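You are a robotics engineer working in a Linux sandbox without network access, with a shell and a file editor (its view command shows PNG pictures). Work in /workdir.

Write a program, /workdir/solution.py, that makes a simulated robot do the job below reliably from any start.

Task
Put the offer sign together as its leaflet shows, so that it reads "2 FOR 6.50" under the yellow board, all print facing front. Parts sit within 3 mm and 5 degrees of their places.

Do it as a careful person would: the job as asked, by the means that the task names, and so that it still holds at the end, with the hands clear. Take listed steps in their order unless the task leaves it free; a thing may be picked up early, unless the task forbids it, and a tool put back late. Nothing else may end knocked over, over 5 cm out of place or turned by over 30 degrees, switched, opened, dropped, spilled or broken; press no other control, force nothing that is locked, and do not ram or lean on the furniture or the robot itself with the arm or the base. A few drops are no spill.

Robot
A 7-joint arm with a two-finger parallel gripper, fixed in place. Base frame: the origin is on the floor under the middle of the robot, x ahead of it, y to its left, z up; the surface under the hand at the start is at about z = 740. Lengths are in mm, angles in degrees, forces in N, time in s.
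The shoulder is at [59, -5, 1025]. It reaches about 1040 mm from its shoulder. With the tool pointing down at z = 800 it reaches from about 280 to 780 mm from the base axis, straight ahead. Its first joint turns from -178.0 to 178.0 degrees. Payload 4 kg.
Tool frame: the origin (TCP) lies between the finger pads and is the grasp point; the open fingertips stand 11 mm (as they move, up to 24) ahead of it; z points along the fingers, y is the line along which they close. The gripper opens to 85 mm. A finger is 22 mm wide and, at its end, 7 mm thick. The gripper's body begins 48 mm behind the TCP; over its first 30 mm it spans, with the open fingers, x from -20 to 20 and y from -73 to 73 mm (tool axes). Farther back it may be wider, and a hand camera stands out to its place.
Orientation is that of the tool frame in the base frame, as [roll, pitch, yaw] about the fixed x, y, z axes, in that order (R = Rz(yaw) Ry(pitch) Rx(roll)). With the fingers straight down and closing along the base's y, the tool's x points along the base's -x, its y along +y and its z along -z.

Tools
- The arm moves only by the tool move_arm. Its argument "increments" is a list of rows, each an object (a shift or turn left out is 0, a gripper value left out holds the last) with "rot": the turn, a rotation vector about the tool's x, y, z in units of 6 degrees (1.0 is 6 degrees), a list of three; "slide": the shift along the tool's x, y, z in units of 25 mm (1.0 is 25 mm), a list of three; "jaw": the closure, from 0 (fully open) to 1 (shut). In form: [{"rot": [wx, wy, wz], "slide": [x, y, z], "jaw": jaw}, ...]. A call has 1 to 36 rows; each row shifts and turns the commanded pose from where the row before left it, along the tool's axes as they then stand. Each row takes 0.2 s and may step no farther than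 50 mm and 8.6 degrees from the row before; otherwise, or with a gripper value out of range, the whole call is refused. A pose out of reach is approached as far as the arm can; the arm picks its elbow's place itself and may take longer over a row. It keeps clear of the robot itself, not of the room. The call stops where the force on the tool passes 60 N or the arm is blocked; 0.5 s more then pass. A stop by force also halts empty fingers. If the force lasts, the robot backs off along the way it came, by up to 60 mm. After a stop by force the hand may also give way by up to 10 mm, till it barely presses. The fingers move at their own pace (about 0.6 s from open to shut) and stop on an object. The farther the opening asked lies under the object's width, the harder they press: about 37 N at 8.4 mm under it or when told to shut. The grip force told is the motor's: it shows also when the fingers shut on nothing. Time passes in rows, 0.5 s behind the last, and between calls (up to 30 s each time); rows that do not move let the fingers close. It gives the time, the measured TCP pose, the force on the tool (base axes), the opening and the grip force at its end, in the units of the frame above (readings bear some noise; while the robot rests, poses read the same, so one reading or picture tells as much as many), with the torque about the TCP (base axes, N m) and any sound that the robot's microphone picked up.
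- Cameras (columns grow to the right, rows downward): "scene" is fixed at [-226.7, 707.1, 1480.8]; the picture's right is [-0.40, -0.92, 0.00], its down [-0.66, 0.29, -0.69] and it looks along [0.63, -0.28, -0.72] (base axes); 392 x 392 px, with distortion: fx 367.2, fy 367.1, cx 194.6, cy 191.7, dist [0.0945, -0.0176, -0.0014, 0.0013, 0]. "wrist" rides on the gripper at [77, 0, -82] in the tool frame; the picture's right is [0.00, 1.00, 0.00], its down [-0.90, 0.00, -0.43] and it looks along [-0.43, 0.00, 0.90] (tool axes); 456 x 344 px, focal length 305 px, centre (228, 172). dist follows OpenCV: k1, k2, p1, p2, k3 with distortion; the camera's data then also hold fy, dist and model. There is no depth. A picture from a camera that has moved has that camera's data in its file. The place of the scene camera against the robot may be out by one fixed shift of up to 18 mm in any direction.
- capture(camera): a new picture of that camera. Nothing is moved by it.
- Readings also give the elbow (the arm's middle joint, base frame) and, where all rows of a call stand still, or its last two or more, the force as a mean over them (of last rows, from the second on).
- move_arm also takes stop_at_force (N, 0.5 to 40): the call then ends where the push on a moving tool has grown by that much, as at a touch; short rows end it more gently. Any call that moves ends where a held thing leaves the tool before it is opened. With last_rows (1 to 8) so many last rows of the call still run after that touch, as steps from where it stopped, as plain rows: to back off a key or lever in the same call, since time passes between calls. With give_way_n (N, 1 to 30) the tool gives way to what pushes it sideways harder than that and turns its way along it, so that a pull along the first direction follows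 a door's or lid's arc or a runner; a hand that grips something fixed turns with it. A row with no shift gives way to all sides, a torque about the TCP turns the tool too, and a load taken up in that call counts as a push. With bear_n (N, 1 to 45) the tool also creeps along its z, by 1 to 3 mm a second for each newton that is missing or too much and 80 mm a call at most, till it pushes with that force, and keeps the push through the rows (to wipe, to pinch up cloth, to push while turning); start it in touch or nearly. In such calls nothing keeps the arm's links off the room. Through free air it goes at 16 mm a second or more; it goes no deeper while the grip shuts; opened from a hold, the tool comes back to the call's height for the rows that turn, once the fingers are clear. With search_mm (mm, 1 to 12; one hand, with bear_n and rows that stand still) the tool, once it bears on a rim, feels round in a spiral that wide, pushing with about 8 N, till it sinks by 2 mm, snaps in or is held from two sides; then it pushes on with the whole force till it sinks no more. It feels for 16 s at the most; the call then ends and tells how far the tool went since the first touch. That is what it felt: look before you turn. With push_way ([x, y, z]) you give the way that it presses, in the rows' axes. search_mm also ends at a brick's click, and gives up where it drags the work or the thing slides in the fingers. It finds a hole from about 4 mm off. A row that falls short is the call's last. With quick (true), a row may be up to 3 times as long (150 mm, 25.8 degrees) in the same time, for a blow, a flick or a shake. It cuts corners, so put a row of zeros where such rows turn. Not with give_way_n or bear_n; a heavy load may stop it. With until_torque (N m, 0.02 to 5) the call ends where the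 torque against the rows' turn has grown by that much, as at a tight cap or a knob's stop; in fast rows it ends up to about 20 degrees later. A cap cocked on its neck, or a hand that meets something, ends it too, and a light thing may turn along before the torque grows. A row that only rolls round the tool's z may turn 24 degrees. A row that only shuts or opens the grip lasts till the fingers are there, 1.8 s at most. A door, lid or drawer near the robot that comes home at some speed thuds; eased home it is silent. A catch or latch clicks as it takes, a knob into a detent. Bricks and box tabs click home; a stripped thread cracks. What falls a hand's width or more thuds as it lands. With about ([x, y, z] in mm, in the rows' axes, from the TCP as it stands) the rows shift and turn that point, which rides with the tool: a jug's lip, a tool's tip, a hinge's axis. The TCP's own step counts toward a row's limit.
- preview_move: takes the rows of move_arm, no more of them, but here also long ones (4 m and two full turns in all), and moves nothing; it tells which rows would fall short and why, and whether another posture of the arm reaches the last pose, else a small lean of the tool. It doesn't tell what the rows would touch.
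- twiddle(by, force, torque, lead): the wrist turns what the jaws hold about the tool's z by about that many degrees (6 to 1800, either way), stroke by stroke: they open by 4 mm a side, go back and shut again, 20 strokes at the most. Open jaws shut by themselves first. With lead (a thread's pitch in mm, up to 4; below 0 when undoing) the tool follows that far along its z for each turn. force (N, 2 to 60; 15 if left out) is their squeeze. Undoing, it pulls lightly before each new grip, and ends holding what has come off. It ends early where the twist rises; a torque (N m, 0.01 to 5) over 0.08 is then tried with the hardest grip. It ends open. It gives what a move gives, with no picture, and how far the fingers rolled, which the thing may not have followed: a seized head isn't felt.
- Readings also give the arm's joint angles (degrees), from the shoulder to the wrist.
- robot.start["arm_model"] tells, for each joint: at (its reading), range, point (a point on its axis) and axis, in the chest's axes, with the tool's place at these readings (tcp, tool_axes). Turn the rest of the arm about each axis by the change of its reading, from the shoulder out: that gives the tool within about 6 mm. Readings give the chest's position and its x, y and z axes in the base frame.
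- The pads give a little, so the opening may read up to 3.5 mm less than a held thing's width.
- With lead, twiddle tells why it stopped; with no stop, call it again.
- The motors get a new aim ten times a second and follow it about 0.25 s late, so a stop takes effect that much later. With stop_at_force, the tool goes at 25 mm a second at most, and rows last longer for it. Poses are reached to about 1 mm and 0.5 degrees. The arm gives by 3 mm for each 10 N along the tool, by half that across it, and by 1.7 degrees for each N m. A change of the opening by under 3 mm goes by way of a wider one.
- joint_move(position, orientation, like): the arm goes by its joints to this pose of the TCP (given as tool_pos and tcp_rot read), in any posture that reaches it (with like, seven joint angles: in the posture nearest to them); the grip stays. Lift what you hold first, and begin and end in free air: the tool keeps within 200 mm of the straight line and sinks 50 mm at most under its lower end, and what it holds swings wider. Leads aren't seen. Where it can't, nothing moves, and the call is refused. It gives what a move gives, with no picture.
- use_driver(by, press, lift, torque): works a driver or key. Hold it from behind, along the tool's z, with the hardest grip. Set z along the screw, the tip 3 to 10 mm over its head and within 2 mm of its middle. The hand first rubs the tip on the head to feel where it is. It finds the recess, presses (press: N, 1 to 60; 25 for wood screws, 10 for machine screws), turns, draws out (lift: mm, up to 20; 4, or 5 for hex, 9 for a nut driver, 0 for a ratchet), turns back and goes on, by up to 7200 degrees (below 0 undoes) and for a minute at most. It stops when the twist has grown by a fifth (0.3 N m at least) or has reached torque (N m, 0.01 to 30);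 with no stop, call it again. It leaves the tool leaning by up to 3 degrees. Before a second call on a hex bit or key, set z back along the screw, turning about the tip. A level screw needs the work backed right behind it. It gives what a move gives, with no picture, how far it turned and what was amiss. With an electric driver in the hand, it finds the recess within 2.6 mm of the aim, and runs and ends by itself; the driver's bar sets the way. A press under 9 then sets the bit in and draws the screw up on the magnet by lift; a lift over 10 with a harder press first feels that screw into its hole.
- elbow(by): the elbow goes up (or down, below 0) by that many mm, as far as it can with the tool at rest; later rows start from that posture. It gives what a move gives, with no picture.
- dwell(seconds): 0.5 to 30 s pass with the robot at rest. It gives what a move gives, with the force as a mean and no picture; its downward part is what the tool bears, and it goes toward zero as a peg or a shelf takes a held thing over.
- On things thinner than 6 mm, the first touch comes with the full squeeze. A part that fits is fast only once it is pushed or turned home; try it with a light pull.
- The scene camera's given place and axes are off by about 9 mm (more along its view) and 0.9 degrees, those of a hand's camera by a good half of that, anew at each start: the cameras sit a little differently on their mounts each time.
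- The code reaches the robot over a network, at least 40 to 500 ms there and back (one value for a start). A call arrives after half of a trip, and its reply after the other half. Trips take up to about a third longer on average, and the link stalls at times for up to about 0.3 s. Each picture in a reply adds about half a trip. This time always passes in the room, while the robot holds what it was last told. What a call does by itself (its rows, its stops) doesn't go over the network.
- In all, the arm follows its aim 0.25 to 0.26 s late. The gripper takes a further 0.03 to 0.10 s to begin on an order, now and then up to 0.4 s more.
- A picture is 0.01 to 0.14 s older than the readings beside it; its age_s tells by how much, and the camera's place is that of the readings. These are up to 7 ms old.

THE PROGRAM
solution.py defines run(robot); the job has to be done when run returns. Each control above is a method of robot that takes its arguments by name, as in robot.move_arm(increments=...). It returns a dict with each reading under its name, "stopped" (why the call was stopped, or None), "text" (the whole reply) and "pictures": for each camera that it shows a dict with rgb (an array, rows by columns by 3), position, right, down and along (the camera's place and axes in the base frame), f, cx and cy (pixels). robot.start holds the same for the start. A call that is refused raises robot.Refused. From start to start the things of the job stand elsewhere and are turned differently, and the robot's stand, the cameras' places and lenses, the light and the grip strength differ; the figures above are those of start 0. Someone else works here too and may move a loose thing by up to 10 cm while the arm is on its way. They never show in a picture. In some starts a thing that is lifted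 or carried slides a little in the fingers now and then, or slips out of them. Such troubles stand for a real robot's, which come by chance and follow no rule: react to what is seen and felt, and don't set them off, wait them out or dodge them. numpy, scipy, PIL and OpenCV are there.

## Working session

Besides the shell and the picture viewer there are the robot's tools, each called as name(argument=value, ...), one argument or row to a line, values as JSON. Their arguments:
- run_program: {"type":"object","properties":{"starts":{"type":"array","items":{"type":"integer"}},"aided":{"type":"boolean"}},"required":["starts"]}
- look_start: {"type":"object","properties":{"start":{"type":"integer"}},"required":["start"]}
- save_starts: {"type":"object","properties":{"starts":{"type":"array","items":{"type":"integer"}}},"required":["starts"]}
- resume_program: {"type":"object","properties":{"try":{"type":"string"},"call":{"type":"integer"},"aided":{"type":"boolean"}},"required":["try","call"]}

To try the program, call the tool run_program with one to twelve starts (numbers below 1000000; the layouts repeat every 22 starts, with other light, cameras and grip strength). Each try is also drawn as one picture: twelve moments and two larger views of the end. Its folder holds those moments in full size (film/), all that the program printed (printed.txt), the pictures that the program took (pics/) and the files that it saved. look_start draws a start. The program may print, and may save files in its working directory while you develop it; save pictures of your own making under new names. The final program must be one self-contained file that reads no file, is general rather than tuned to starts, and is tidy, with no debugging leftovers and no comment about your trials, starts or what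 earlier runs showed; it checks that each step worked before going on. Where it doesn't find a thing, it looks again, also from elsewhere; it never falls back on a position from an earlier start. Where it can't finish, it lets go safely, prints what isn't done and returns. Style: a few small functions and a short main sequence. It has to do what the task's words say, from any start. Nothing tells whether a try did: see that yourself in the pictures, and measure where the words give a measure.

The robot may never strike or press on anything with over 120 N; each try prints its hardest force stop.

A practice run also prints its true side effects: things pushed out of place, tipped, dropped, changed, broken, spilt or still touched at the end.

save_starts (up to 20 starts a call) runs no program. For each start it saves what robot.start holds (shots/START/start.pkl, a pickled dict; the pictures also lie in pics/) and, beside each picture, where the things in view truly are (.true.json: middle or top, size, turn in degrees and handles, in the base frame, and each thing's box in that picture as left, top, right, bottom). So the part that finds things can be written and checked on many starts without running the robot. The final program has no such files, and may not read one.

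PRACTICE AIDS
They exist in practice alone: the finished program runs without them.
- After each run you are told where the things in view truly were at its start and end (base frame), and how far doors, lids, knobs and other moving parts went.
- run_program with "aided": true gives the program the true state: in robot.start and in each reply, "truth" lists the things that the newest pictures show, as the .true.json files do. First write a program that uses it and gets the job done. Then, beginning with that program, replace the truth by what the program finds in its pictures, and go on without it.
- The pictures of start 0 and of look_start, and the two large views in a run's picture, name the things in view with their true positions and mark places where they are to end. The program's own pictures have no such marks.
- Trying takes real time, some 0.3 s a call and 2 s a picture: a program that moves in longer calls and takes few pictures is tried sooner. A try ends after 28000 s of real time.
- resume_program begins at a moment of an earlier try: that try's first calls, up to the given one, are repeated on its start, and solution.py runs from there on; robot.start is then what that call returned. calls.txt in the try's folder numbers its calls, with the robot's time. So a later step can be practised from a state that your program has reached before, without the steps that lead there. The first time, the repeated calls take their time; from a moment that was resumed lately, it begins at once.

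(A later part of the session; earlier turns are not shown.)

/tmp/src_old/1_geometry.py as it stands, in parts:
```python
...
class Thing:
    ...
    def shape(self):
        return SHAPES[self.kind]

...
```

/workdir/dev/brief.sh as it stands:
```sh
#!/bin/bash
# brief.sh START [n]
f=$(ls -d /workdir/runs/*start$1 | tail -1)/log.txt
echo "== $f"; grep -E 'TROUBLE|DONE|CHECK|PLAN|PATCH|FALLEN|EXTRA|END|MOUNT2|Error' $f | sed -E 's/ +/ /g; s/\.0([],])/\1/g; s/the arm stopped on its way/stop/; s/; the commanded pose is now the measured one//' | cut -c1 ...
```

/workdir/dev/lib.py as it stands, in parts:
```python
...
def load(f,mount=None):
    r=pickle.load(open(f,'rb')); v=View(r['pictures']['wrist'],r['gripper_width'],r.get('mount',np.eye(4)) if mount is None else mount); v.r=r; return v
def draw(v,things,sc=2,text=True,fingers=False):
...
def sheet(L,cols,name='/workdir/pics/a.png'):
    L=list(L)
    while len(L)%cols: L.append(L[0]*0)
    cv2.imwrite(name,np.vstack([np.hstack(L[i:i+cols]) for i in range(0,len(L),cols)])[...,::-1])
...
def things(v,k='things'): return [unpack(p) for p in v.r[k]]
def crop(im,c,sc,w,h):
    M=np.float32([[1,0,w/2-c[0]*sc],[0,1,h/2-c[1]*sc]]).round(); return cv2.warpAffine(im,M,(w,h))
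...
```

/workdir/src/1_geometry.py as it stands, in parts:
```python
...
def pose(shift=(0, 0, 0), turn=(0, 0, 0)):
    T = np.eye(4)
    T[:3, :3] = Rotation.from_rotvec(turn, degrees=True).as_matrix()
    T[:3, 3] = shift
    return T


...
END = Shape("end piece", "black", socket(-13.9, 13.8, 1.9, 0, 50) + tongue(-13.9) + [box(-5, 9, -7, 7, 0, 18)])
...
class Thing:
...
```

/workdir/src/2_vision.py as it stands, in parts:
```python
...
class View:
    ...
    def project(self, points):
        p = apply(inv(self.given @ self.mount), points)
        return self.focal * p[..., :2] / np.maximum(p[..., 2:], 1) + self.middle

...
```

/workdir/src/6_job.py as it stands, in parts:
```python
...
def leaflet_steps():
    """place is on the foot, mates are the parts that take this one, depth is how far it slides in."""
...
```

run_program(
  starts=[232,233,234,235,236,237,238,239,240,241],
)

```text
start 232: the program ran to its end; ended at 834 s after 313 calls; force stops 0; side effects: none; picture: runs/024_start232/film.png
truly, at the start (base frame, mm): sign foot middle [315.0, 533.0, 771.0], turned -46.0 degrees; figure two block middle [270.0, 414.0, 765.0], turned 79.0 degrees; word block middle [120.0, 688.0, 765.0], turned 140.0 degrees; figure six block middle [605.0, 388.0, 765.0], turned -132.0 degrees; figure five block middle [46.0, 678.0, 765.0], turned -21.0 degrees; figure zero block middle [73.0, 555.0, 765.0], turned 0.0 degrees; end piece middle [238.0, 698.0, 765.0], turned 51.0 degrees; grooved post middle [518.0, 489.0, 798.0], turned -142.0 degrees; grooved post middle [550.0, 448.0, 798.0], turned -142.0 degrees; offer board middle [384.0, 629.0, 785.0], turned -59.0 degrees; figure eight block middle [158.0, 500.0, 765.0], turned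 -50.0 degrees
truly, at the end (base frame, mm): sign foot middle [315.0, 533.0, 771.0], turned -46.0 degrees; figure two block middle [254.0, 596.0, 777.0], turned -46.0 degrees; word block middle [286.0, 563.0, 777.0], turned -46.0 degrees; figure six block middle [321.0, 527.0, 777.0], turned -46.0 degrees; figure five block middle [349.0, 498.0, 777.0], turned -46.0 degrees; figure zero block middle [373.0, 474.0, 777.0], turned -46.0 degrees; end piece middle [394.0, 451.0, 777.0], turned -46.0 degrees; grooved post middle [398.0, 448.0, 824.0], turned 134.0 degrees; grooved post middle [233.0, 618.0, 824.0], turned -46.0 degrees; offer board middle [315.0, 534.0, 853.0], turned -46.0 degrees; card holder middle [384.0, 629.0, 751.0], turned -59.0 degrees; figure eight block middle [158.0, 500.0, 765.0], turned -50.0 degrees; sign leaflet middle [537.0, 743.0, 873.0], turned -51.0 degrees
truly, parts that move: brown mailer left inner wall turns from 90 (shut) to 0 (open) degrees: 0 at the start, 0 to 0 on the way, 0 at the end; brown mailer left wall top turns from 90 (shut) to 0 (open) degrees: 0 at the start, 0 to 0 on the way, 0 at the end; brown mailer left outer wall turns from 90 (shut) to 0 (open) degrees: -0 at the start, -0 to -0 on the way, -0 at the end; brown mailer left back ear turns from 90 (shut) to 0 (open) degrees: 0 at the start, 0 to 0 on the way, 0 at the end

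start 233: the program ran to its end; ended at 848 s after 337 calls; force stops 0; side effects: none; picture: runs/024_start233/film.png
truly, at the start (base frame, mm): sign foot middle [237.0, 522.0, 771.0], turned -65.0 degrees; figure two block middle [325.0, 346.0, 765.0], turned -23.0 degrees; word block middle [222.0, 325.0, 765.0], turned 44.0 degrees; figure six block middle [444.0, 266.0, 765.0], turned 150.0 degrees; figure five block middle [118.0, 658.0, 765.0], turned -11.0 degrees; figure zero block middle [123.0, 829.0, 765.0], turned 126.0 degrees; end piece middle [59.0, 758.0, 765.0], turned -132.0 degrees; grooved post middle [477.0, 503.0, 798.0], turned -125.0 degrees; grooved post middle [520.0, 473.0, 798.0], turned -125.0 degrees; offer board middle [301.0, 653.0, 785.0], turned -42.0 degrees; figure eight block middle [87.0, 500.0, 765.0], turned -50.0 degrees; card holder middle [300.0, 652.0, 751.0], turned -42.0 degrees
truly, at the end (base frame, mm): sign foot middle [237.0, 522.0, 771.0], turned -65.0 degrees; figure two block middle [199.0, 602.0, 777.0], turned -65.0 degrees; word block middle [219.0, 560.0, 777.0], turned -65.0 degrees; figure six block middle [241.0, 514.0, 777.0], turned -65.0 degrees; figure five block middle [257.0, 479.0, 777.0], turned -65.0 degrees; figure zero block middle [272.0, 448.0, 777.0], turned -65.0 degrees; end piece middle [285.0, 420.0, 777.0], turned -65.0 degrees; grooved post middle [186.0, 629.0, 824.0], turned -65.0 degrees; grooved post middle [287.0, 416.0, 824.0], turned 115.0 degrees; offer board middle [237.0, 523.0, 853.0], turned -65.0 degrees; card holder middle [302.0, 655.0, 751.0], turned -42.0 degrees; figure eight block middle [87.0, 500.0, 765.0], turned -50.0 degrees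; sign leaflet middle [505.0, 725.0, 873.0], turned -46.0 degrees
truly, parts that move: brown mailer left inner wall turns from 90 (shut) to 0 (open) degrees: 0 at the start, 0 to 0 on the way, 0 at the end; brown mailer left back ear turns from 90 (shut) to 0 (open) degrees: 0 at the start, 0 to 0 on the way, 0 at the end; brown mailer left wall top turns from 90 (shut) to 0 (open) degrees: 0 at the start, 0 to 0 on the way, 0 at the end; brown mailer left lid wing turns from 90 (shut) to 0 (open) degrees: 0 at the start, 0 to 0 on the way, 0 at the end

start 234: the program ran to its end; ended at 1245 s after 465 calls; force stops 0; side effects: none; picture: runs/024_start234/film.png
truly, at the start (base frame, mm): sign foot middle [243.0, 586.0, 771.0], turned 126.0 degrees; figure two block middle [451.0, 306.0, 765.0], turned -116.0 degrees; word block middle [236.0, 421.0, 765.0], turned 22.0 degrees; figure six block middle [341.0, 325.0, 765.0], turned -34.0 degrees; figure five block middle [18.0, 660.0, 765.0], turned 113.0 degrees; figure zero block middle [83.0, 697.0, 765.0], turned 148.0 degrees; end piece middle [209.0, 821.0, 765.0], turned 32.0 degrees; grooved post middle [473.0, 499.0, 798.0], turned -111.0 degrees; grooved post middle [521.0, 480.0, 798.0], turned -111.0 degrees; offer board middle [381.0, 683.0, 785.0], turned -56.0 degrees; figure three block middle [447.0, 387.0, 765.0], turned -40.0 degrees; pen carton middle [523.0, 205.0, 749.0], turned 44.0 degrees; post holder middle [497.0, 490.0, 755.0], turned -21.0 degrees; index tab carton middle [636.0, 311.0, 749.0], turned 49.0 degrees; brown mailer left inner wall middle [618.0, 153.0, 741.0], turned to 0.0 degrees (shut 90.0, open 0.0); figure eight block middle [122.0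, 536.0, 765.0], turned -50.0 degrees
truly, at the end (base frame, mm): sign foot middle [243.0, 587.0, 771.0], turned 126.0 degrees; figure two block middle [295.0, 516.0, 777.0], turned 126.0 degrees; word block middle [268.0, 553.0, 777.0], turned 126.0 degrees; figure six block middle [238.0, 595.0, 777.0], turned 126.0 degrees; figure five block middle [215.0, 626.0, 777.0], turned 126.0 degrees; figure zero block middle [195.0, 654.0, 777.0], turned 126.0 degrees; end piece middle [176.0, 679.0, 777.0], turned 126.0 degrees; grooved post middle [313.0, 491.0, 824.0], turned 126.0 degrees; grooved post middle [174.0, 683.0, 824.0], turned -54.0 degrees; offer board middle [243.0, 588.0, 853.0], turned 126.0 degrees; figure eight block middle [122.0, 536.0, 765.0], turned -50.0 degrees; card holder middle [381.0, 684.0, 751.0], turned -56.0 degrees
truly, parts that move: brown mailer left inner wall turns from 90 (shut) to 0 (open) degrees: 0 at the start, 0 to 0 on the way, 0 at the end; brown mailer left wall top turns from 90 (shut) to 0 (open) degrees: 0 at the start, 0 to 0 on the way, 0 at the end; brown mailer left outer wall turns from 90 (shut) to 0 (open) degrees: -0 at the start, -0 to -0 on the way, -0 at the end; brown mailer left back ear turns from 90 (shut) to 0 (open) degrees: 0 at the start, 0 to 0 on the way, 0 at the end

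start 235: the program ran to its end; ended at 869 s after 344 calls; force stops 0; side effects: none; picture: runs/024_start235/film.png
truly, at the start (base frame, mm): sign foot middle [258.0, 534.0, 771.0], turned 134.0 degrees; figure two block middle [374.0, 325.0, 765.0], turned 60.0 degrees; word block middle [432.0, 230.0, 765.0], turned 171.0 degrees; figure six block middle [349.0, 582.0, 765.0], turned -24.0 degrees; figure five block middle [230.0, 794.0, 765.0], turned 126.0 degrees; figure zero block middle [-2.0, 635.0, 765.0], turned 63.0 degrees; end piece middle [286.0, 673.0, 765.0], turned -174.0 degrees; grooved post middle [462.0, 492.0, 798.0], turned -160.0 degrees; grooved post middle [479.0, 443.0, 798.0], turned -160.0 degrees; offer board middle [393.0, 666.0, 785.0], turned -42.0 degrees; figure eight block middle [122.0, 536.0, 765.0], turned -50.0 degrees; figure three block middle [447.0, 387.0, 765.0], turned -40.0 degrees; post holder middle [470.0, 468.0, 755.0], turned -70.0 degrees; card holder middle [393.0, 666.0, 751.0], turned -42.0 degrees
truly, at the end (base frame, mm): sign foot middle [258.0, 534.0, 771.0], turned 134.0 degrees; figure two block middle [319.0, 471.0, 777.0], turned 134.0 degrees; word block middle [287.0, 504.0, 777.0], turned 134.0 degrees; figure six block middle [251.0, 541.0, 777.0], turned 134.0 degrees; figure five block middle [224.0, 570.0, 777.0], turned 134.0 degrees; figure zero block middle [201.0, 595.0, 777.0], turned 133.0 degrees; end piece middle [179.0, 617.0, 777.0], turned 134.0 degrees; grooved post middle [340.0, 448.0, 824.0], turned 134.0 degrees; grooved post middle [176.0, 620.0, 824.0], turned -46.0 degrees; offer board middle [258.0, 534.0, 853.0], turned 133.0 degrees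; figure eight block middle [122.0, 536.0, 765.0], turned -50.0 degrees; card holder middle [394.0, 667.0, 751.0], turned -42.0 degrees
truly, parts that move: brown mailer left inner wall turns from 90 (shut) to 0 (open) degrees: 0 at the start, 0 to 0 on the way, 0 at the end; brown mailer left wall top turns from 90 (shut) to 0 (open) degrees: 0 at the start, 0 to 0 on the way, 0 at the end; brown mailer left outer wall turns from 90 (shut) to 0 (open) degrees: -0 at the start, -0 to -0 on the way, -0 at the end; brown mailer left front ear turns from 90 (shut) to 0 (open) degrees: -0 at the start, -0 to -0 on the way, -0 at the end; brown mailer left back ear turns from 90 (shut) to 0 (open) degrees: 0 at the start, 0 to 0 on the way, 0 at the end

start 236: the program ran to its end; ended at 842 s after 310 calls; force stops 0; side effects: none; picture: runs/024_start236/film.png
truly, at the start (base frame, mm): sign foot middle [260.0, -507.0, 771.0], turned -139.0 degrees; figure two block middle [69.0, -536.0, 765.0], turned 44.0 degrees; word block middle [22.0, -634.0, 765.0], turned 145.0 degrees; figure six block middle [-103.0, -667.0, 765.0], turned -117.0 degrees; figure five block middle [480.0, -462.0, 765.0], turned 129.0 degrees; figure zero block middle [552.0, -415.0, 765.0], turned 102.0 degrees; end piece middle [156.0, -488.0, 765.0], turned 112.0 degrees; grooved post middle [193.0, -718.0, 798.0], turned 107.0 degrees; grooved post middle [144.0, -734.0, 798.0], turned 107.0 degrees; offer board middle [345.0, -593.0, 785.0], turned -120.0 degrees; figure three block middle [69.0, -695.0, 765.0], turned -130.0 degrees; figure eight block middle [218.0, -370.0, 765.0], turned -140.0 degrees; pen carton middle [-113.0, -771.0, 749.0],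 turned -46.0 degrees
truly, at the end (base frame, mm): sign foot middle [260.0, -507.0, 771.0], turned -139.0 degrees; figure two block middle [326.0, -449.0, 777.0], turned -139.0 degrees; word block middle [291.0, -479.0, 777.0], turned -139.0 degrees; figure six block middle [252.0, -513.0, 777.0], turned -138.0 degrees; figure five block middle [222.0, -540.0, 777.0], turned -138.0 degrees; figure zero block middle [197.0, -563.0, 777.0], turned -138.0 degrees; end piece middle [173.0, -584.0, 777.0], turned -139.0 degrees; grooved post middle [349.0, -429.0, 824.0], turned -139.0 degrees; grooved post middle [170.0, -587.0, 824.0], turned 41.0 degrees; offer board middle [258.0, -509.0, 853.0], turned -139.0 degrees; card holder middle [344.0, -593.0, 751.0], turned -120.0 degrees; sign leaflet middle [482.0, -713.0, 873.0], turned -136.0 degrees; figure eight block middle [218.0, -370.0, 765.0], turned -140.0 degrees; post holder middle [168.0, -726.0, 755.0], turned -163.0 degrees
truly, parts that move: brown mailer left inner wall turns from 90 (shut) to 0 (open) degrees: 0 at the start, 0 to 0 on the way, 0 at the end

start 237: the program ran to its end; ended at 1679 s after 605 calls; force stops 0; side effects: sign three was pushed out of place; picture: runs/024_start237/film.png
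truly, at the start (base frame, mm): sign foot middle [332.0, 463.0, 771.0], turned -41.0 degrees; figure two block middle [211.0, 435.0, 765.0], turned 82.0 degrees; word block middle [9.0, 541.0, 765.0], turned -125.0 degrees; figure six block middle [327.0, 263.0, 765.0], turned 48.0 degrees; figure five block middle [173.0, 678.0, 765.0], turned 16.0 degrees; figure zero block middle [95.0, 604.0, 765.0], turned -61.0 degrees; end piece middle [263.0, 738.0, 765.0], turned -2.0 degrees; grooved post middle [507.0, 469.0, 798.0], turned -154.0 degrees; grooved post middle [530.0, 423.0, 798.0], turned -154.0 degrees; offer board middle [371.0, 616.0, 785.0], turned -46.0 degrees; figure three block middle [447.0, 316.0, 765.0], turned -40.0 degrees; pen carton middle [523.0, 134.0, 749.0], turned 44.0 degrees; post holder middle [519.0, 446.0, 755.0], turned -64.0 degrees; index tab carton middle [636.0, 240.0, 749.0], turned 49.0 degrees; brown mailer left inner wall middle [618.0, 82.0, 741.0], turned to 0.0 degrees (shut 90.0, open 0.0)
truly, at the end (base frame, mm): sign foot middle [332.0, 463.0, 771.0], turned -41.0 degrees; figure two block middle [266.0, 522.0, 777.0], turned -41.0 degrees; word block middle [300.0, 492.0, 777.0], turned -41.0 degrees; figure six block middle [339.0, 458.0, 777.0], turned -41.0 degrees; figure five block middle [368.0, 432.0, 777.0], turned -41.0 degrees; figure zero block middle [394.0, 409.0, 777.0], turned -41.0 degrees; end piece middle [417.0, 389.0, 777.0], turned -41.0 degrees; grooved post middle [421.0, 386.0, 824.0], turned 139.0 degrees; grooved post middle [243.0, 542.0, 824.0], turned -41.0 degrees; offer board middle [332.0, 464.0, 853.0], turned -41.0 degrees; card holder middle [372.0, 617.0, 751.0], turned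 -46.0 degrees; post holder middle [518.0, 447.0, 755.0], turned -65.0 degrees; sign leaflet middle [627.0, 655.0, 873.0], turned -45.0 degrees; figure three block middle [323.0, 301.0, 765.0], turned 120.0 degrees
truly, parts that move: brown mailer left inner wall turns from 90 (shut) to 0 (open) degrees: 0 at the start, 0 to 0 on the way, 0 at the end; brown mailer left wall top turns from 90 (shut) to 0 (open) degrees: 0 at the start, 0 to 0 on the way, 0 at the end; brown mailer left back ear turns from 90 (shut) to 0 (open) degrees: 0 at the start, 0 to 0 on the way, 0 at the end; brown mailer left outer wall turns from 90 (shut) to 0 (open) degrees: -0 at the start, -0 to -0 on the way, -0 at the end

start 238: the program ran to its end; ended at 1566 s after 538 calls; force stops 0; side effects: none; picture: runs/024_start238/film.png
truly, at the start (base frame, mm): sign foot middle [298.0, 526.0, 771.0], turned -46.0 degrees; figure two block middle [348.0, 331.0, 765.0], turned 12.0 degrees; word block middle [190.0, 358.0, 765.0], turned -111.0 degrees; figure six block middle [235.0, 427.0, 765.0], turned 139.0 degrees; figure five block middle [-2.0, 569.0, 765.0], turned -125.0 degrees; figure zero block middle [330.0, 740.0, 765.0], turned -148.0 degrees; end piece middle [210.0, 699.0, 765.0], turned 5.0 degrees; grooved post middle [532.0, 480.0, 798.0], turned -159.0 degrees; grooved post middle [551.0, 432.0, 798.0], turned -159.0 degrees; offer board middle [372.0, 584.0, 785.0], turned -45.0 degrees; figure eight block middle [122.0, 465.0, 765.0], turned -50.0 degrees; figure three block middle [447.0, 316.0, 765.0], turned -40.0 degrees; card holder middle [371.0, 583.0, 751.0], turned -45.0 degrees
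truly, at the end (base frame, mm): sign foot middle [298.0, 526.0, 771.0], turned -46.0 degrees; figure two block middle [238.0, 590.0, 777.0], turned -46.0 degrees; word block middle [269.0, 557.0, 777.0], turned -46.0 degrees; figure six block middle [304.0, 520.0, 777.0], turned -47.0 degrees; figure five block middle [332.0, 491.0, 777.0], turned -47.0 degrees; figure zero block middle [355.0, 466.0, 777.0], turned -47.0 degrees; end piece middle [377.0, 444.0, 777.0], turned -46.0 degrees; grooved post middle [380.0, 440.0, 824.0], turned 134.0 degrees; grooved post middle [216.0, 613.0, 824.0], turned -46.0 degrees; offer board middle [298.0, 527.0, 853.0], turned -47.0 degrees; card holder middle [372.0, 584.0, 751.0], turned -45.0 degrees; sign leaflet middle [521.0, 757.0, 873.0], turned -43.0 degrees; figure eight block middle [122.0, 465.0, 765.0], turned -50.0 degrees
truly, parts that move: brown mailer left inner wall turns from 90 (shut) to 0 (open) degrees: 0 at the start, 0 to 0 on the way, 0 at the end; brown mailer left wall top turns from 90 (shut) to 0 (open) degrees: 0 at the start, 0 to 0 on the way, 0 at the end; brown mailer left back ear turns from 90 (shut) to 0 (open) degrees: 0 at the start, 0 to 0 on the way, 0 at the end; brown mailer left outer wall turns from 90 (shut) to 0 (open) degrees: -0 at the start, -0 to -0 on the way, -0 at the end

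start 239: the program ran to its end; ended at 877 s after 329 calls; force stops 0; side effects: none; picture: runs/024_start239/film.png
truly, at the start (base frame, mm): sign foot middle [353.0, 455.0, 771.0], turned -46.0 degrees; figure two block middle [261.0, 294.0, 765.0], turned -52.0 degrees; word block middle [396.0, 191.0, 765.0], turned -40.0 degrees; figure six block middle [316.0, 340.0, 765.0], turned -171.0 degrees; figure five block middle [163.0, 514.0, 765.0], turned 82.0 degrees; figure zero block middle [101.0, 564.0, 765.0], turned -54.0 degrees; end piece middle [235.0, 712.0, 765.0], turned -129.0 degrees; grooved post middle [556.0, 365.0, 798.0], turned -100.0 degrees; grooved post middle [607.0, 356.0, 798.0], turned -100.0 degrees; offer board middle [421.0, 526.0, 785.0], turned -42.0 degrees; figure eight block middle [158.0, 430.0, 765.0], turned -50.0 degrees; card holder middle [420.0, 525.0, 751.0], turned -42.0 degrees; figure three block middle [483.0, 281.0, 765.0], turned -40.0 degrees
truly, at the end (base frame, mm): sign foot middle [353.0, 455.0, 771.0], turned -46.0 degrees; figure two block middle [292.0, 519.0, 777.0], turned -46.0 degrees; word block middle [324.0, 486.0, 777.0], turned -46.0 degrees; figure six block middle [360.0, 449.0, 777.0], turned -46.0 degrees; figure five block middle [387.0, 421.0, 777.0], turned -46.0 degrees; figure zero block middle [411.0, 396.0, 777.0], turned -46.0 degrees; end piece middle [433.0, 374.0, 777.0], turned -46.0 degrees; grooved post middle [436.0, 370.0, 824.0], turned 134.0 degrees; grooved post middle [271.0, 541.0, 824.0], turned -46.0 degrees; offer board middle [353.0, 456.0, 853.0], turned -46.0 degrees; sign leaflet middle [562.0, 630.0, 873.0], turned -41.0 degrees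; card holder middle [420.0, 525.0, 751.0], turned -42.0 degrees
truly, parts that move: brown mailer left inner wall turns from 90 (shut) to 0 (open) degrees: 0 at the start, 0 to 0 on the way, 0 at the end; brown mailer left wall top turns from 90 (shut) to 0 (open) degrees: 0 at the start, 0 to 0 on the way, 0 at the end; brown mailer left back ear turns from 90 (shut) to 0 (open) degrees: 0 at the start, 0 to 0 on the way, 0 at the end; brown mailer left outer wall turns from 90 (shut) to 0 (open) degrees: -0 at the start, -0 to -0 on the way, -0 at the end

start 240: the program ran to its end; ended at 884 s after 348 calls; force stops 0; side effects: none; picture: runs/024_start240/film.png
truly, at the start (base frame, mm): sign foot middle [280.0, 463.0, 771.0], turned -44.0 degrees; figure two block middle [174.0, 308.0, 765.0], turned 161.0 degrees; word block middle [383.0, 113.0, 765.0], turned -10.0 degrees; figure six block middle [590.0, 425.0, 765.0], turned 118.0 degrees; figure five block middle [60.0, 504.0, 765.0], turned -135.0 degrees; figure zero block middle [126.0, 656.0, 765.0], turned 27.0 degrees; end piece middle [261.0, 366.0, 765.0], turned -166.0 degrees; grooved post middle [462.0, 313.0, 798.0], turned -107.0 degrees; grooved post middle [512.0, 298.0, 798.0], turned -107.0 degrees; offer board middle [390.0, 488.0, 785.0], turned -52.0 degrees; figure three block middle [447.0, 246.0, 765.0], turned -40.0 degrees; post holder middle [487.0, 306.0, 755.0], turned -17.0 degrees; card holder middle [389.0, 488.0, 751.0], turned -52.0 degrees; figure eight block middle [122.0, 394.0, 765.0], turned -50.0 degrees; pen carton middle [523.0, 64.0, 749.0], turned 44.0 degrees; index tab carton middle [636.0, 170.0, 749.0], turned 49.0 degrees
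truly, at the end (base frame, mm): sign foot middle [280.0, 463.0, 771.0], turned -44.0 degrees; figure two block middle [217.0, 524.0, 777.0], turned -44.0 degrees; word block middle [250.0, 492.0, 777.0], turned -44.0 degrees; figure six block middle [287.0, 456.0, 777.0], turned -44.0 degrees; figure five block middle [315.0, 428.0, 777.0], turned -44.0 degrees; figure zero block middle [340.0, 405.0, 777.0], turned -43.0 degrees; end piece middle [362.0, 383.0, 777.0], turned -44.0 degrees; grooved post middle [365.0, 380.0, 824.0], turned 136.0 degrees; grooved post middle [195.0, 546.0, 824.0], turned -44.0 degrees; offer board middle [281.0, 463.0, 853.0], turned -44.0 degrees; sign leaflet middle [442.0, 690.0, 873.0], turned -51.0 degrees; card holder middle [389.0, 488.0, 751.0], turned -52.0 degrees
truly, parts that move: brown mailer left wall top turns from 90 (shut) to 0 (open) degrees: 0 at the start, 0 to 0 on the way, 0 at the end; brown mailer left outer wall turns from 90 (shut) to 0 (open) degrees: -0 at the start, -0 to -0 on the way, -0 at the end; brown mailer left inner wall turns from 90 (shut) to 0 (open) degrees: 0 at the start, 0 to 0 on the way, 0 at the end; brown mailer left back ear turns from 90 (shut) to 0 (open) degrees: 0 at the start, 0 to 0 on the way, 0 at the end; brown mailer left front ear turns from 90 (shut) to 0 (open) degrees: -0 at the start, -0 to -0 on the way, -0 at the end

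start 241: the program ran to its end; ended at 1057 s after 394 calls; force stops 0; side effects: none; picture: runs/024_start241/film.png
truly, at the start (base frame, mm): sign foot middle [336.0, 561.0, 771.0], turned -42.0 degrees; figure two block middle [272.0, 402.0, 765.0], turned -123.0 degrees; word block middle [60.0, 603.0, 765.0], turned -102.0 degrees; figure six block middle [241.0, 482.0, 765.0], turned 123.0 degrees; figure five block middle [239.0, 765.0, 765.0], turned 132.0 degrees; figure zero block middle [95.0, 678.0, 765.0], turned -180.0 degrees; end piece middle [150.0, 598.0, 765.0], turned 115.0 degrees; grooved post middle [487.0, 426.0, 798.0], turned -128.0 degrees; grooved post middle [528.0, 394.0, 798.0], turned -128.0 degrees; offer board middle [410.0, 643.0, 785.0], turned -48.0 degrees; pen carton middle [559.0, 170.0, 749.0], turned 44.0 degrees; figure three block middle [483.0, 352.0, 765.0], turned -40.0 degrees; post holder middle [507.0, 410.0, 755.0], turned -38.0 degrees; index tab carton middle [672.0, 276.0, 749.0], turned 49.0 degrees; brown mailer left inner wall middle [654.0, 118.0, 741.0], turned to 0.0 degrees (shut 90.0, open 0.0); brown mailer left wall top middle [677.0, 94.0, 741.0], turned to 0.0 degrees (shut 90.0, open 0.0)
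truly, at the end (base frame, mm): sign foot middle [336.0, 562.0, 771.0], turned -42.0 degrees; figure two block middle [270.0, 621.0, 777.0], turned -42.0 degrees; word block middle [304.0, 590.0, 777.0], turned -42.0 degrees; figure six block middle [342.0, 556.0, 777.0], turned -42.0 degrees; figure five block middle [371.0, 529.0, 777.0], turned -42.0 degrees; figure zero block middle [397.0, 506.0, 777.0], turned -42.0 degrees; end piece middle [420.0, 485.0, 777.0], turned -42.0 degrees; grooved post middle [248.0, 642.0, 824.0], turned -42.0 degrees; grooved post middle [423.0, 482.0, 824.0], turned 138.0 degrees; offer board middle [335.0, 563.0, 853.0], turned -42.0 degrees; card holder middle [410.0, 643.0, 751.0], turned -49.0 degrees; figure eight block middle [158.0, 500.0, 765.0], turned -50.0 degrees
truly, parts that move: brown mailer left inner wall turns from 90 (shut) to 0 (open) degrees: 0 at the start, 0 to 0 on the way, 0 at the end; brown mailer left wall top turns from 90 (shut) to 0 (open) degrees: 0 at the start, 0 to 0 on the way, 0 at the end; brown mailer left outer wall turns from 90 (shut) to 0 (open) degrees: -0 at the start, -0 to -0 on the way, -0 at the end; brown mailer left front ear turns from 90 (shut) to 0 (open) degrees: -0 at the start, -0 to -0 on the way, -0 at the end; brown mailer left back ear turns from 90 (shut) to 0 (open) degrees: 0 at the start, 0 to 0 on the way, 0 at the end
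```

```bash
cd /workdir; cat /tmp/d1.txt /tmp/d2.txt; dev/brief.sh 237 70 | grep -vE 'CHECK.*\[|w22 c1.0 -> insert'; grep -E 'CHECK board|CRAMPED' runs/024*/log.txt | cut -c1-150; grep -A14 'PICKED board' runs/024_start236/log.txt | cut -c1-170; for s in 234 238 241 240; do dev/brief.sh $s 90 | grep -E '==|TROUBLE|FALLEN|set_aside|EXTRA'; done
```

```text
[(('block', 'I'), 2), (('block', 'LUI'), 17), (('block', 'UI'), 10), (('block', 'X'), 1), (('end piece', 'I'), 1), (('end piece', 'LUI'), 7), (('end piece', 'UI'), 1), (('post', 'I'), 1), (('post', 'LI'), 4)] 1207.0191309452057
[(('block', 'I'), 4), (('block', 'LUI'), 20), (('block', 'UI'), 3), (('block', 'X'), 2), (('end piece', 'LUI'), 2), (('post', 'I'), 1), (('post', 'LI'), 10), (('post', 'sLI'), 1), (('post', 'sLLI'), 1)] 1281.9416823387146
== /workdir/runs/024_start237/log.txt
MOUNT2 [ 3.3 -0.6 -3.7] [-0.6 0.6 -0.1]
 PLAN 2 [210.6 438.1 740. ] [ 0. 0. 82.2] w22 c1.0 -> set_aside [223.6 385.2 740. ] [ 0. 0. 90.]
DONE 2
DONE FOR
 PLAN 6. [328.5 266.3 740. ] [ 0. 0. 48.1] w22 c1.0 -> set_aside [353.1 301.2 740. ] [ 0. 0. 60.]
DONE 6.
DONE 5
DONE 0
 PLAN end piece [265.3 738.9 740. ] [ 0. 0. -2.5] w33 c1.8 -> set_aside [147. 609.5 740. ] [0. 0. 0.]
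TROUBLE a end piece is not where it was call 246
 PATCHES near [418. 389. 777.] [[448, 334, 743], [143, 614, 751], [528, 424, 831], [183, 334, 831], [428, 109, 871]]
 FALLEN end piece 0.62 pics [72, 73, 74, 75] [444.98 318.72 765.71] up [-0. -0. -1.]
 PLAN end piece [447. 316.9 790.7] [-168.8 61.9 0.1] w22 c2.7 -> set_aside [267.6 336.6 753.8] [ 23.5 87.8 -23.5]
 FALLEN end piece 0.36 pics [78, 79, 80, 81] [287.74 329.48 757.49] up [0.26 0.96 0.09]
 CHECK end piece absent
 PATCHES near [289. 325. 762.] [[184, 335, 831], [129, 335, 743], [99, 410, 871], [164, 280, 855], [289, 280, 863]]
 FALLEN end piece 0.18 pics [84, 85, 86, 87] [207.92 306.19 804.64] up [ 0.69 0.48 -0.54]
 FALLEN end piece 0.19 pics [88, 89, 90, 91] [149.72 308.8 728.01] up [0.93 0.37 0.01]
 FALLEN end piece 0.24 pics [92, 93, 94, 95] [ 78.5 391.36 887.26] up [ 0.69 0.02 -0.72]
DONE end piece
 PLAN post [530.3 423.4 746. ] [ -0.2 0.2 -154.5] w14 c1.2 -> insert joint 0
DONE left post
 PLAN post [507.2 471.3 746. ] [ -0. -0.2 -154.6] w14 c1.0 -> insert joint 180
DONE right post
 PLAN board [371.2 617. 746. ] [ -0.6 0.2 -46.3] w3 c1.0 -> insert joint 0
 PLAN board [336.4 464.1 812.9] [ -0.1 -1.5 -42.2] w3 c1.0 -> insert joint 0
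DONE board
TROUBLE a block is not where it was call 524
TROUBLE no foot is in sight call 551
 PATCHES near [448. 317. 765.] [[293, 322, 767]]
 FALLEN block34 0.62 pics [153, 154, 155, 156] [289.87 324.8 760.61] up [-1. -0.01 0.01]
 PLAN 3 [311.6 312.5 757.8] [-110. 28.7 111. ] w22 c2.7 -> set_aside [321.1 300.8 740. ] [ 0. 0. 120.]
DONE 3
DONE 8.
END cpu 273 pics 158 calls 605
runs/024_start232/log.txt:  CHECK board 0.89 [0.2 0.4 0.7] [ 0.4 -0.  -0. ]
runs/024_start233/log.txt:  CHECK board 0.87 [0.2 0.1 1. ] [ 0.4 -0.  -0. ]
runs/024_start234/log.txt:  CHECK board 0.67 [-1.2 -3.7 -2.3] [-0.2  0.2 -0.2]
runs/024_start234/log.txt:  CHECK board 0.65 [-2.5 -4.1 -2.2] [-0.2  0.2 -0.1]
runs/024_start234/log.txt:  CHECK board 0.93 [-0.6 -0.9  1.3] [-0.5  0.2 -0.1]
runs/024_start235/log.txt:  CHECK board 0.90 [-0.6 -0.1  0.9] [-0.5  0.1 -0.1]
runs/024_start236/log.txt:  CHECK board 0.63 [-2.5  4.  -3.2] [ 0.3 -0.2  0.2]
runs/024_start236/log.txt:  CHECK board 0.93 [-2.   1.   0.9] [ 0.7 -0.1  0.1]
runs/024_start237/log.txt:  CHECK board 0.49 [ 2.7  2.1 -1.1] [ 0.5 -1.4 -0.9]
runs/024_start237/log.txt:  CHECK board 0.85 [-0.3  0.9  1.2] [ 0.9 -0.2  0. ]
runs/024_start238/log.txt:  CHECK board 0.85 [0.5 0.2 1. ] [ 0.3 -0.1 -0.2]
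runs/024_start239/log.txt:  CHECK board 0.86 [ 0.1 -0.1  1. ] [ 0.1  0.  -0.1]
runs/024_start240/log.txt:  CHECK board 0.85 [0.7 0.7 0.5] [ 0.4  0.1 -0. ]
runs/024_start241/log.txt:  CHECK board 0.65 [ 2.7  3.2 -3.7] [0.3 0.1 0. ]
runs/024_start241/log.txt:  CHECK board 0.64 [ 2.7  3.9 -2.9] [ 0.4 -0.  -0. ]
runs/024_start241/log.txt:  CHECK board 0.87 [2.2 1.  0.5] [0.7 0.1 0. ]
  PICKED board grasp [-0.  -0.  71.8] [  0. 180.   0.] skew [-0.  0.  0.] [-0.  0.  0.] w 2.8 35.4
  elbow [-71.  60. -19.  46.  17.  77. 116.] 
  [pic 69 call 272 t=733] q [-75.  28. -19.  86.   9.  68.  96.]
    track foot 0.74 [ 0.7  0.5 -0. ] [ 0.   0.  -0.1]
    shift [-0.01  0.06  0.  ]
  move True {'step': 3, 'stop_at_force': 2.5} err [ 0.9 -0.4  0.5] [-0.2  0.   0.1] F [0.3, 0.7, 0.2] Tq [0.01, 0.02, 0.04] w 2.8  call 274
  move True {'step': 1.2, 'stop_at_force': 2.5} err [ 1.2  0.3 -0.1] [-0.2  0.   0.1] F [-0.5, -0.8, -0.7] Tq [-0.01, 0.01, 0.02] w 2.8  call 275
  move True {'step': 4, 'stop_at_force': 10} err [-0.1  0.7  0.4] [ 0.1  0.1 -0.2] F [-0.4, 0.5, 0.2] Tq [0.0, 0.02, -0.01] w 2.8  call 276
  move False {'step': 1.2, 'stop_at_force': 8} err [-0.4  1.2 -6.1] [ 0.2  0.  -0.2] F [-0.8, 0.7, 0.8] Tq [-0.04, 0.11, -0.05] w 2.8 stopped in row 13: touch call 277
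  SEAT [0.4 1.  0.1] [-0.2  0.   0.2]
  [pic 70 call 283 t=766] q [ -40.   28.   52.   84.  -19.   82. -136.]
  elbow [ -55.   24.   26.   84.   -8.   79. -148.] 
  [pic 71 call 286 t=773] q [-63.  32.   6.  61.   4.  85. -71.]
    track foot 0.77 [-0.1 -0.3 -0. ] [0.  0.  0.1]
    track board 0.93 [-2.7  2.7 -1.4] [ 0.3 -0.1  0.2]
--
  PICKED board grasp [-0.  -0.  71.8] [  0. 180.   0.] skew [ 0. -0.  0.] [-0.  0.  0.] w 2.7 35.4
  elbow [-80.  39. -21.  76.  14.  67.  99.] 
  [pic 73 call 295 t=797] q [-78.  28. -22.  87.  11.  67.  95.]
    track foot 0.73 [ 0.1  0.5 -0. ] [ 0.   0.  -0.1]
    shift [0.   0.09 0.  ]
  move True {'step': 3, 'stop_at_force': 2.5} err [ 0.2 -0.1 -0.4] [0.2 0.  0.2] F [-0.3, -0.2, -0.7] Tq [-0.03, -0.01, 0.01] w 2.7  call 297
  move True {'step': 1.2, 'stop_at_force': 2.5} err [-0.8 -0.1  1.3] [0.2 0.  0.2] F [-0.4, -0.9, -0.8] Tq [0.03, -0.02, -0.02] w 2.7  call 298
  move True {'step': 4, 'stop_at_force': 10} err [ 0.1 -0.4 -1.1] [-0.1  0.1 -0.2] F [-1.0, -0.5, -0.3] Tq [-0.03, -0.03, 0.0] w 2.7  call 299
  move True {'step': 1.2, 'stop_at_force': 8} err [ 0.4  0.8 -2.8] [-0.1 -0.1 -0.2] F [0.6, 1.8, 2.7] Tq [-0.02, 0.11, 0.01] w 2.7  call 300
  SEAT [-0.3  0.9 -3.2] [ 0.1 -0.1  0.2]
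  [pic 74 call 306 t=832] q [ -42.   28.   48.   84.  -18.   81. -138.]
  elbow [ -67.   23.    8.   83.   -2.   78. -154.] 
  [pic 75 call 309 t=838] q [-71.  32. -10.  61.  12.  85. -76.]
    track foot 0.77 [ 0.5 -0.5 -0. ] [0. 0. 0.]
    track board 0.94 [-1.9  2.   0.1] [0.5 0.2 0.3]
== /workdir/runs/024_start234/log.txt
 FALLEN block44 0.10 pics [49, 50, 51, 52] [237.42 448.6 801.61] up [-0.75 -0.55 -0.38]
 FALLEN block44 0.10 pics [53, 54, 55, 56] [307.06 290.58 746.7 ] up [ 0.04 -0.92 -0.38]
TROUBLE the part "6." is not to be found call 200
 FALLEN block44 0.74 pics [70, 71, 72, 73] [237.88 595.13 778.18] up [-0. -0. 1.]
 PLAN end piece [212.1 822.8 740. ] [ 0. 0. 31.4] w33 c2.1 -> set_aside [ 55.5 638.3 740. ] [ 0. 0. 60.]
== /workdir/runs/024_start238/log.txt
 FALLEN block34 0.08 pics [53, 54, 55, 56] [236.85 436.52 791.87] up [-0.02 0.99 -0.15]
 FALLEN block34 0.09 pics [57, 58, 59, 60] [386.53 326.4 798.04] up [-0.77 0.49 -0.41]
 FALLEN block34 0.11 pics [61, 62, 63, 64] [168.63 400.79 811.53] up [-0.97 0.12 -0.22]
TROUBLE the part "5" is not to be found call 223
 FALLEN block34 0.42 pics [76, 77, 78, 79] [336.11 487.43 777.84] up [ 0.02 0.01 -1. ]
TROUBLE the part "5" is not to be found call 267
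 FALLEN block34 0.30 pics [94, 95, 96, 97] [338.1 493.83 777.24] up [0.01 0.02 1. ]
TROUBLE the part "5" is not to be found call 308
 PLAN 0 [328.4 738. 740. ] [ -0. -0. -148.6] w22 c1.2 -> set_aside [ 59.5 576.9 740. ] [ -0. -0. -150.]
== /workdir/runs/024_start241/log.txt
 PLAN 5 [237.1 766.3 740. ] [ 0. 0. 132.2] w39 c1.5 -> set_aside [222.1 532.8 740. ] [ 0. 0. 120.]
== /workdir/runs/024_start240/log.txt
 PLAN 2 [170.5 308.2 740. ] [ 0. 0. 160.9] w22 c1.2 -> set_aside [192.4 374.6 740. ] [ 0. 0. 150.]
 PLAN FOR [385.1 113.4 740. ] [ 0. 0. -9.9] w22 c1.1 -> set_aside [425.9 169.7 740. ] [0. 0. 0.]
```

```bash
cd /workdir; grep -B8 -m1 'CHECK 6. absent' runs/024_start234/log.txt | cut -c1-140;  grep -B6 -E 'CHECK 5 ' runs/024_start238/log.txt | grep -v elbow | cut -c1-140; grep -h -E 'CHECK' runs/024*/log.txt runs/021*/log.txt | grep -v absent | awk '{k=$2; s=($3=="post"||$3=="piece")?$4:$3; a[k]=a[k]" "s} END{for(k in a) print k,a[k]}'; grep -B10 'a end piece is not' runs/024_start237/log.txt | cut -c1-200
```

```text
  move True {'step': 4, 'stop_at_force': 10} err [0.2 0.3 0.2] [0.  0.1 0. ] F [0.3, -0.3, 0.1] Tq [0.02, -0.03, 0.02] w 21.9  call 160
  move False {'step': 1.2, 'stop_at_force': 8} err [ 0.2  0.2 -8. ] [-0.1 -0.   0. ] F [0.1, -1.2, 0.5] Tq [0.0, -0.02, 0.01] w 21.9 stopped
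  SEAT [-0.2  0.2  2. ] [ 0.1 -0.  -0. ]
  [pic 45 call 167 t=435] q [ 56.  55. -42.  66.  31.  74. 121.]
  elbow [ 65.  50. -21.  66.  14.  70. 132.] 
  [pic 46 call 170 t=441] q [69. 46. -1. 67. -6. 64. 59.]
    track foot 0.75 [-1.  -0.5  0. ] [ 0.  0. -0.]
    track block44 0.65 [2.5 3.6 5.2] [ 0.3 -0.1  0.3]
  CHECK 6. absent
  SEAT [0.4 0.5 1.1] [-0.   0.1  0.2]
  [pic 49 call 178 t=503] q [ 39.  48. -42.  82.  30.  67. 137.]
  [pic 50 call 182 t=516] q [ 91.  52.  54.  72. -33.  76. -87.]
    track foot 0.74 [ 0.4 -0.2 -0. ] [0.  0.  0.1]
    track block34 0.48 [-0.3 -0.5  2.4] [ 0.4 -0.3  0.9]
  CHECK 5 absent
  [pic 51 call 186 t=530] q [ 34.  52. -54.  82.  40.  71. 131.]
  [pic 52 call 190 t=543] q [ 91.  52.  54.  72. -34.  75. -86.]
    track foot 0.75 [-0.2 -0.  -0. ] [ 0.  0. -0.]
    track block34 0.45 [-0.2 -0.4  2.6] [ 0.  -0.1 -0. ]
  CHECK 5 absent
--
STEP 5 call 244
  [pic 74 call 246 t=726] q [ 44.  44. -32.  83.  22.  64. 143.]
  [pic 75 call 250 t=738] q [ 92.  53.  56.  72. -35.  76. -86.]
    track foot 0.74 [-0.5  0.5  0. ] [0.  0.  0.1]
    track block34 0.49 [0.3 0.5 1.2] [-0.1 -0.2 -0.4]
  CHECK 5 absent
--
SURVEY foot [299. 525.] -47 0.76; stand [372. 583.] 135 0.66; leaflet [517. 764.] -41 0.00; rack [540. 455.] 111 0.69; post [550. 430.] 21 0
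STEP 5 call 287
  [pic 92 call 289 t=856] q [ 49.  42. -23.  82.  15.  62. 149.]
  [pic 93 call 292 t=867] q [ 90.  50.  50.  72. -30.  74. -89.]
    track foot 0.73 [-0.3  0.5  0. ] [0.  0.  0.1]
    track block34 0.47 [-0.1 -0.4  2.1] [ 0.3 -0.3 -0.3]
  CHECK 5 absent
--
STEP 5 call 329
  [pic 110 call 331 t=988] q [ 39.  48. -42.  81.  30.  67. 138.]
  [pic 111 call 335 t=1001] q [ 96.  57.  68.  72. -45.  81. -79.]
    track foot 0.72 [-0.4  0.6  0. ] [0.  0.  0.1]
    track block34 0.49 [-0.1  0.1  0.8] [-0.4 -0.1  0. ]
  CHECK 5 0.49 [-0.3  0.   1. ] [-0.6  0.   0. ]
end  0.69 0.63 0.64 0.62 0.67 0.69 0.60 0.61 0.67 0.72 0.60 0.68 0.56 0.63 0.70
left  0.75 0.66 0.70 0.63 0.70 0.70 0.62 0.63 0.72 0.71 0.67 0.66 0.54 0.72 0.64
board  0.89 0.87 0.67 0.65 0.93 0.90 0.63 0.93 0.49 0.85 0.85 0.86 0.85 0.65 0.64 0.87 0.94 0.86 0.81 0.79 0.90
FOR  0.78 0.72 0.73 0.72 0.71 0.63 0.61 0.53 0.69 0.60 0.70 0.73 0.77 0.74 0.78 0.53 0.68 0.68
right  0.85 0.79 0.75 0.69 0.70 0.66 0.67 0.63 0.73 0.78 0.70 0.73 0.70 0.74 0.78
6.  0.62 0.64 0.67 0.62 0.55 0.51 0.50 0.60 0.63 0.67 0.72 0.71 0.59 0.72 0.63 0.58 0.67
0  0.70 0.74 0.76 0.69 0.74 0.76 0.49 0.66 0.54 0.60 0.63 0.69 0.68 0.55 0.71 0.69 0.61 0.63
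2  0.76 0.77 0.70 0.67 0.71 0.68 0.57 0.58 0.71 0.75 0.78 0.75 0.81 0.73 0.71 0.65 0.67 0.77
5  0.68 0.72 0.68 0.57 0.70 0.71 0.49 0.51 0.60 0.63 0.64 0.72 0.71 0.64 0.71 0.67 0.61 0.71
    track end piece 0.74 [ 0.4 -0.6  0. ] [0.  0.  0.1]
  move True {'stop_at_force': 4} err [ 0.2 -0.1 -0.5] [-0.  -0.1  0.2] F [0.3, -0.1, 0.5] Tq [0.02, 0.02, -0.01] w 45.1  call 236
  move True {'stop_at_force': 15} err [-0.1  1.  -2.3] [-0.  -0.1 -0.4] F [-0.1, 0.4, -0.4] Tq [0.03, 0.02, 0.0] w 32.9  call 238
  PICKED end piece grasp [-2.7 -2.7 42.8] [-122.6 -122.6   -9.6] skew [0. 0. 0.] [-0. -0. -0.] w 32.9 38.0
  [pic 60 call 240 t=653] q [ 74.  49. -15.  78.  15.  46.  -2.]
    track end piece 0.64 [-0.  -0.4 -0.3] [-0.2 -0.  -0. ]
  move False {'step': 2, 'stop_at_force': 3} err [-1.  -1.7 -4.1] [-0.1 -0.1  0.4] F [0.4, 0.6, 0.3] Tq [-0.01, -0.03, -0.02] w 32.9 stopped in row 19: touch call 241
  SEAT [-352.   -14.9  -12.2] [-0.1 -0.  40.8]
  [pic 61 call 246 t=669] q [ 52.  58. -57.  73.  38.  70. 132.]
    explain end piece 0.43 [145.4 609.  740. ] [ 0.  0. -1.]
TROUBLE a end piece is not where it was call 246
```

```bash
cd /workdir; cat > dev/t13.py <<'EOF'
exec(open('/workdir/dev/lib.py').read())
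L=[]; S={s.name:s for s in leaflet_steps()}
for R,ns,nm in (('024_start234',(45,46),'6.'),('024_start238',(49,50),'5'),('024_start237',(59,60,61,69),None)):
  for n in ns:
    v=load(f'/workdir/runs/{R}/v{n:03d}.pkl')
    f=[t for t in things(load(f'/workdir/runs/{R}/v{ns[1]+1:03d}.pkl')) if t.shape.name=='foot'][0]
    t=Thing(S[nm].shape,f.T@S[nm].place) if nm else Thing(END,pose((265.3,738.9,740) if n==59 else (147,609.5,740+35*(n==60))))
    L.append(crop(draw(v,[t] if nm else [],4,False),v.project(t.centre),4,440,440))
sheet(L,4)
EOF
python3 dev/t13.py
```

```text
(no output)
```

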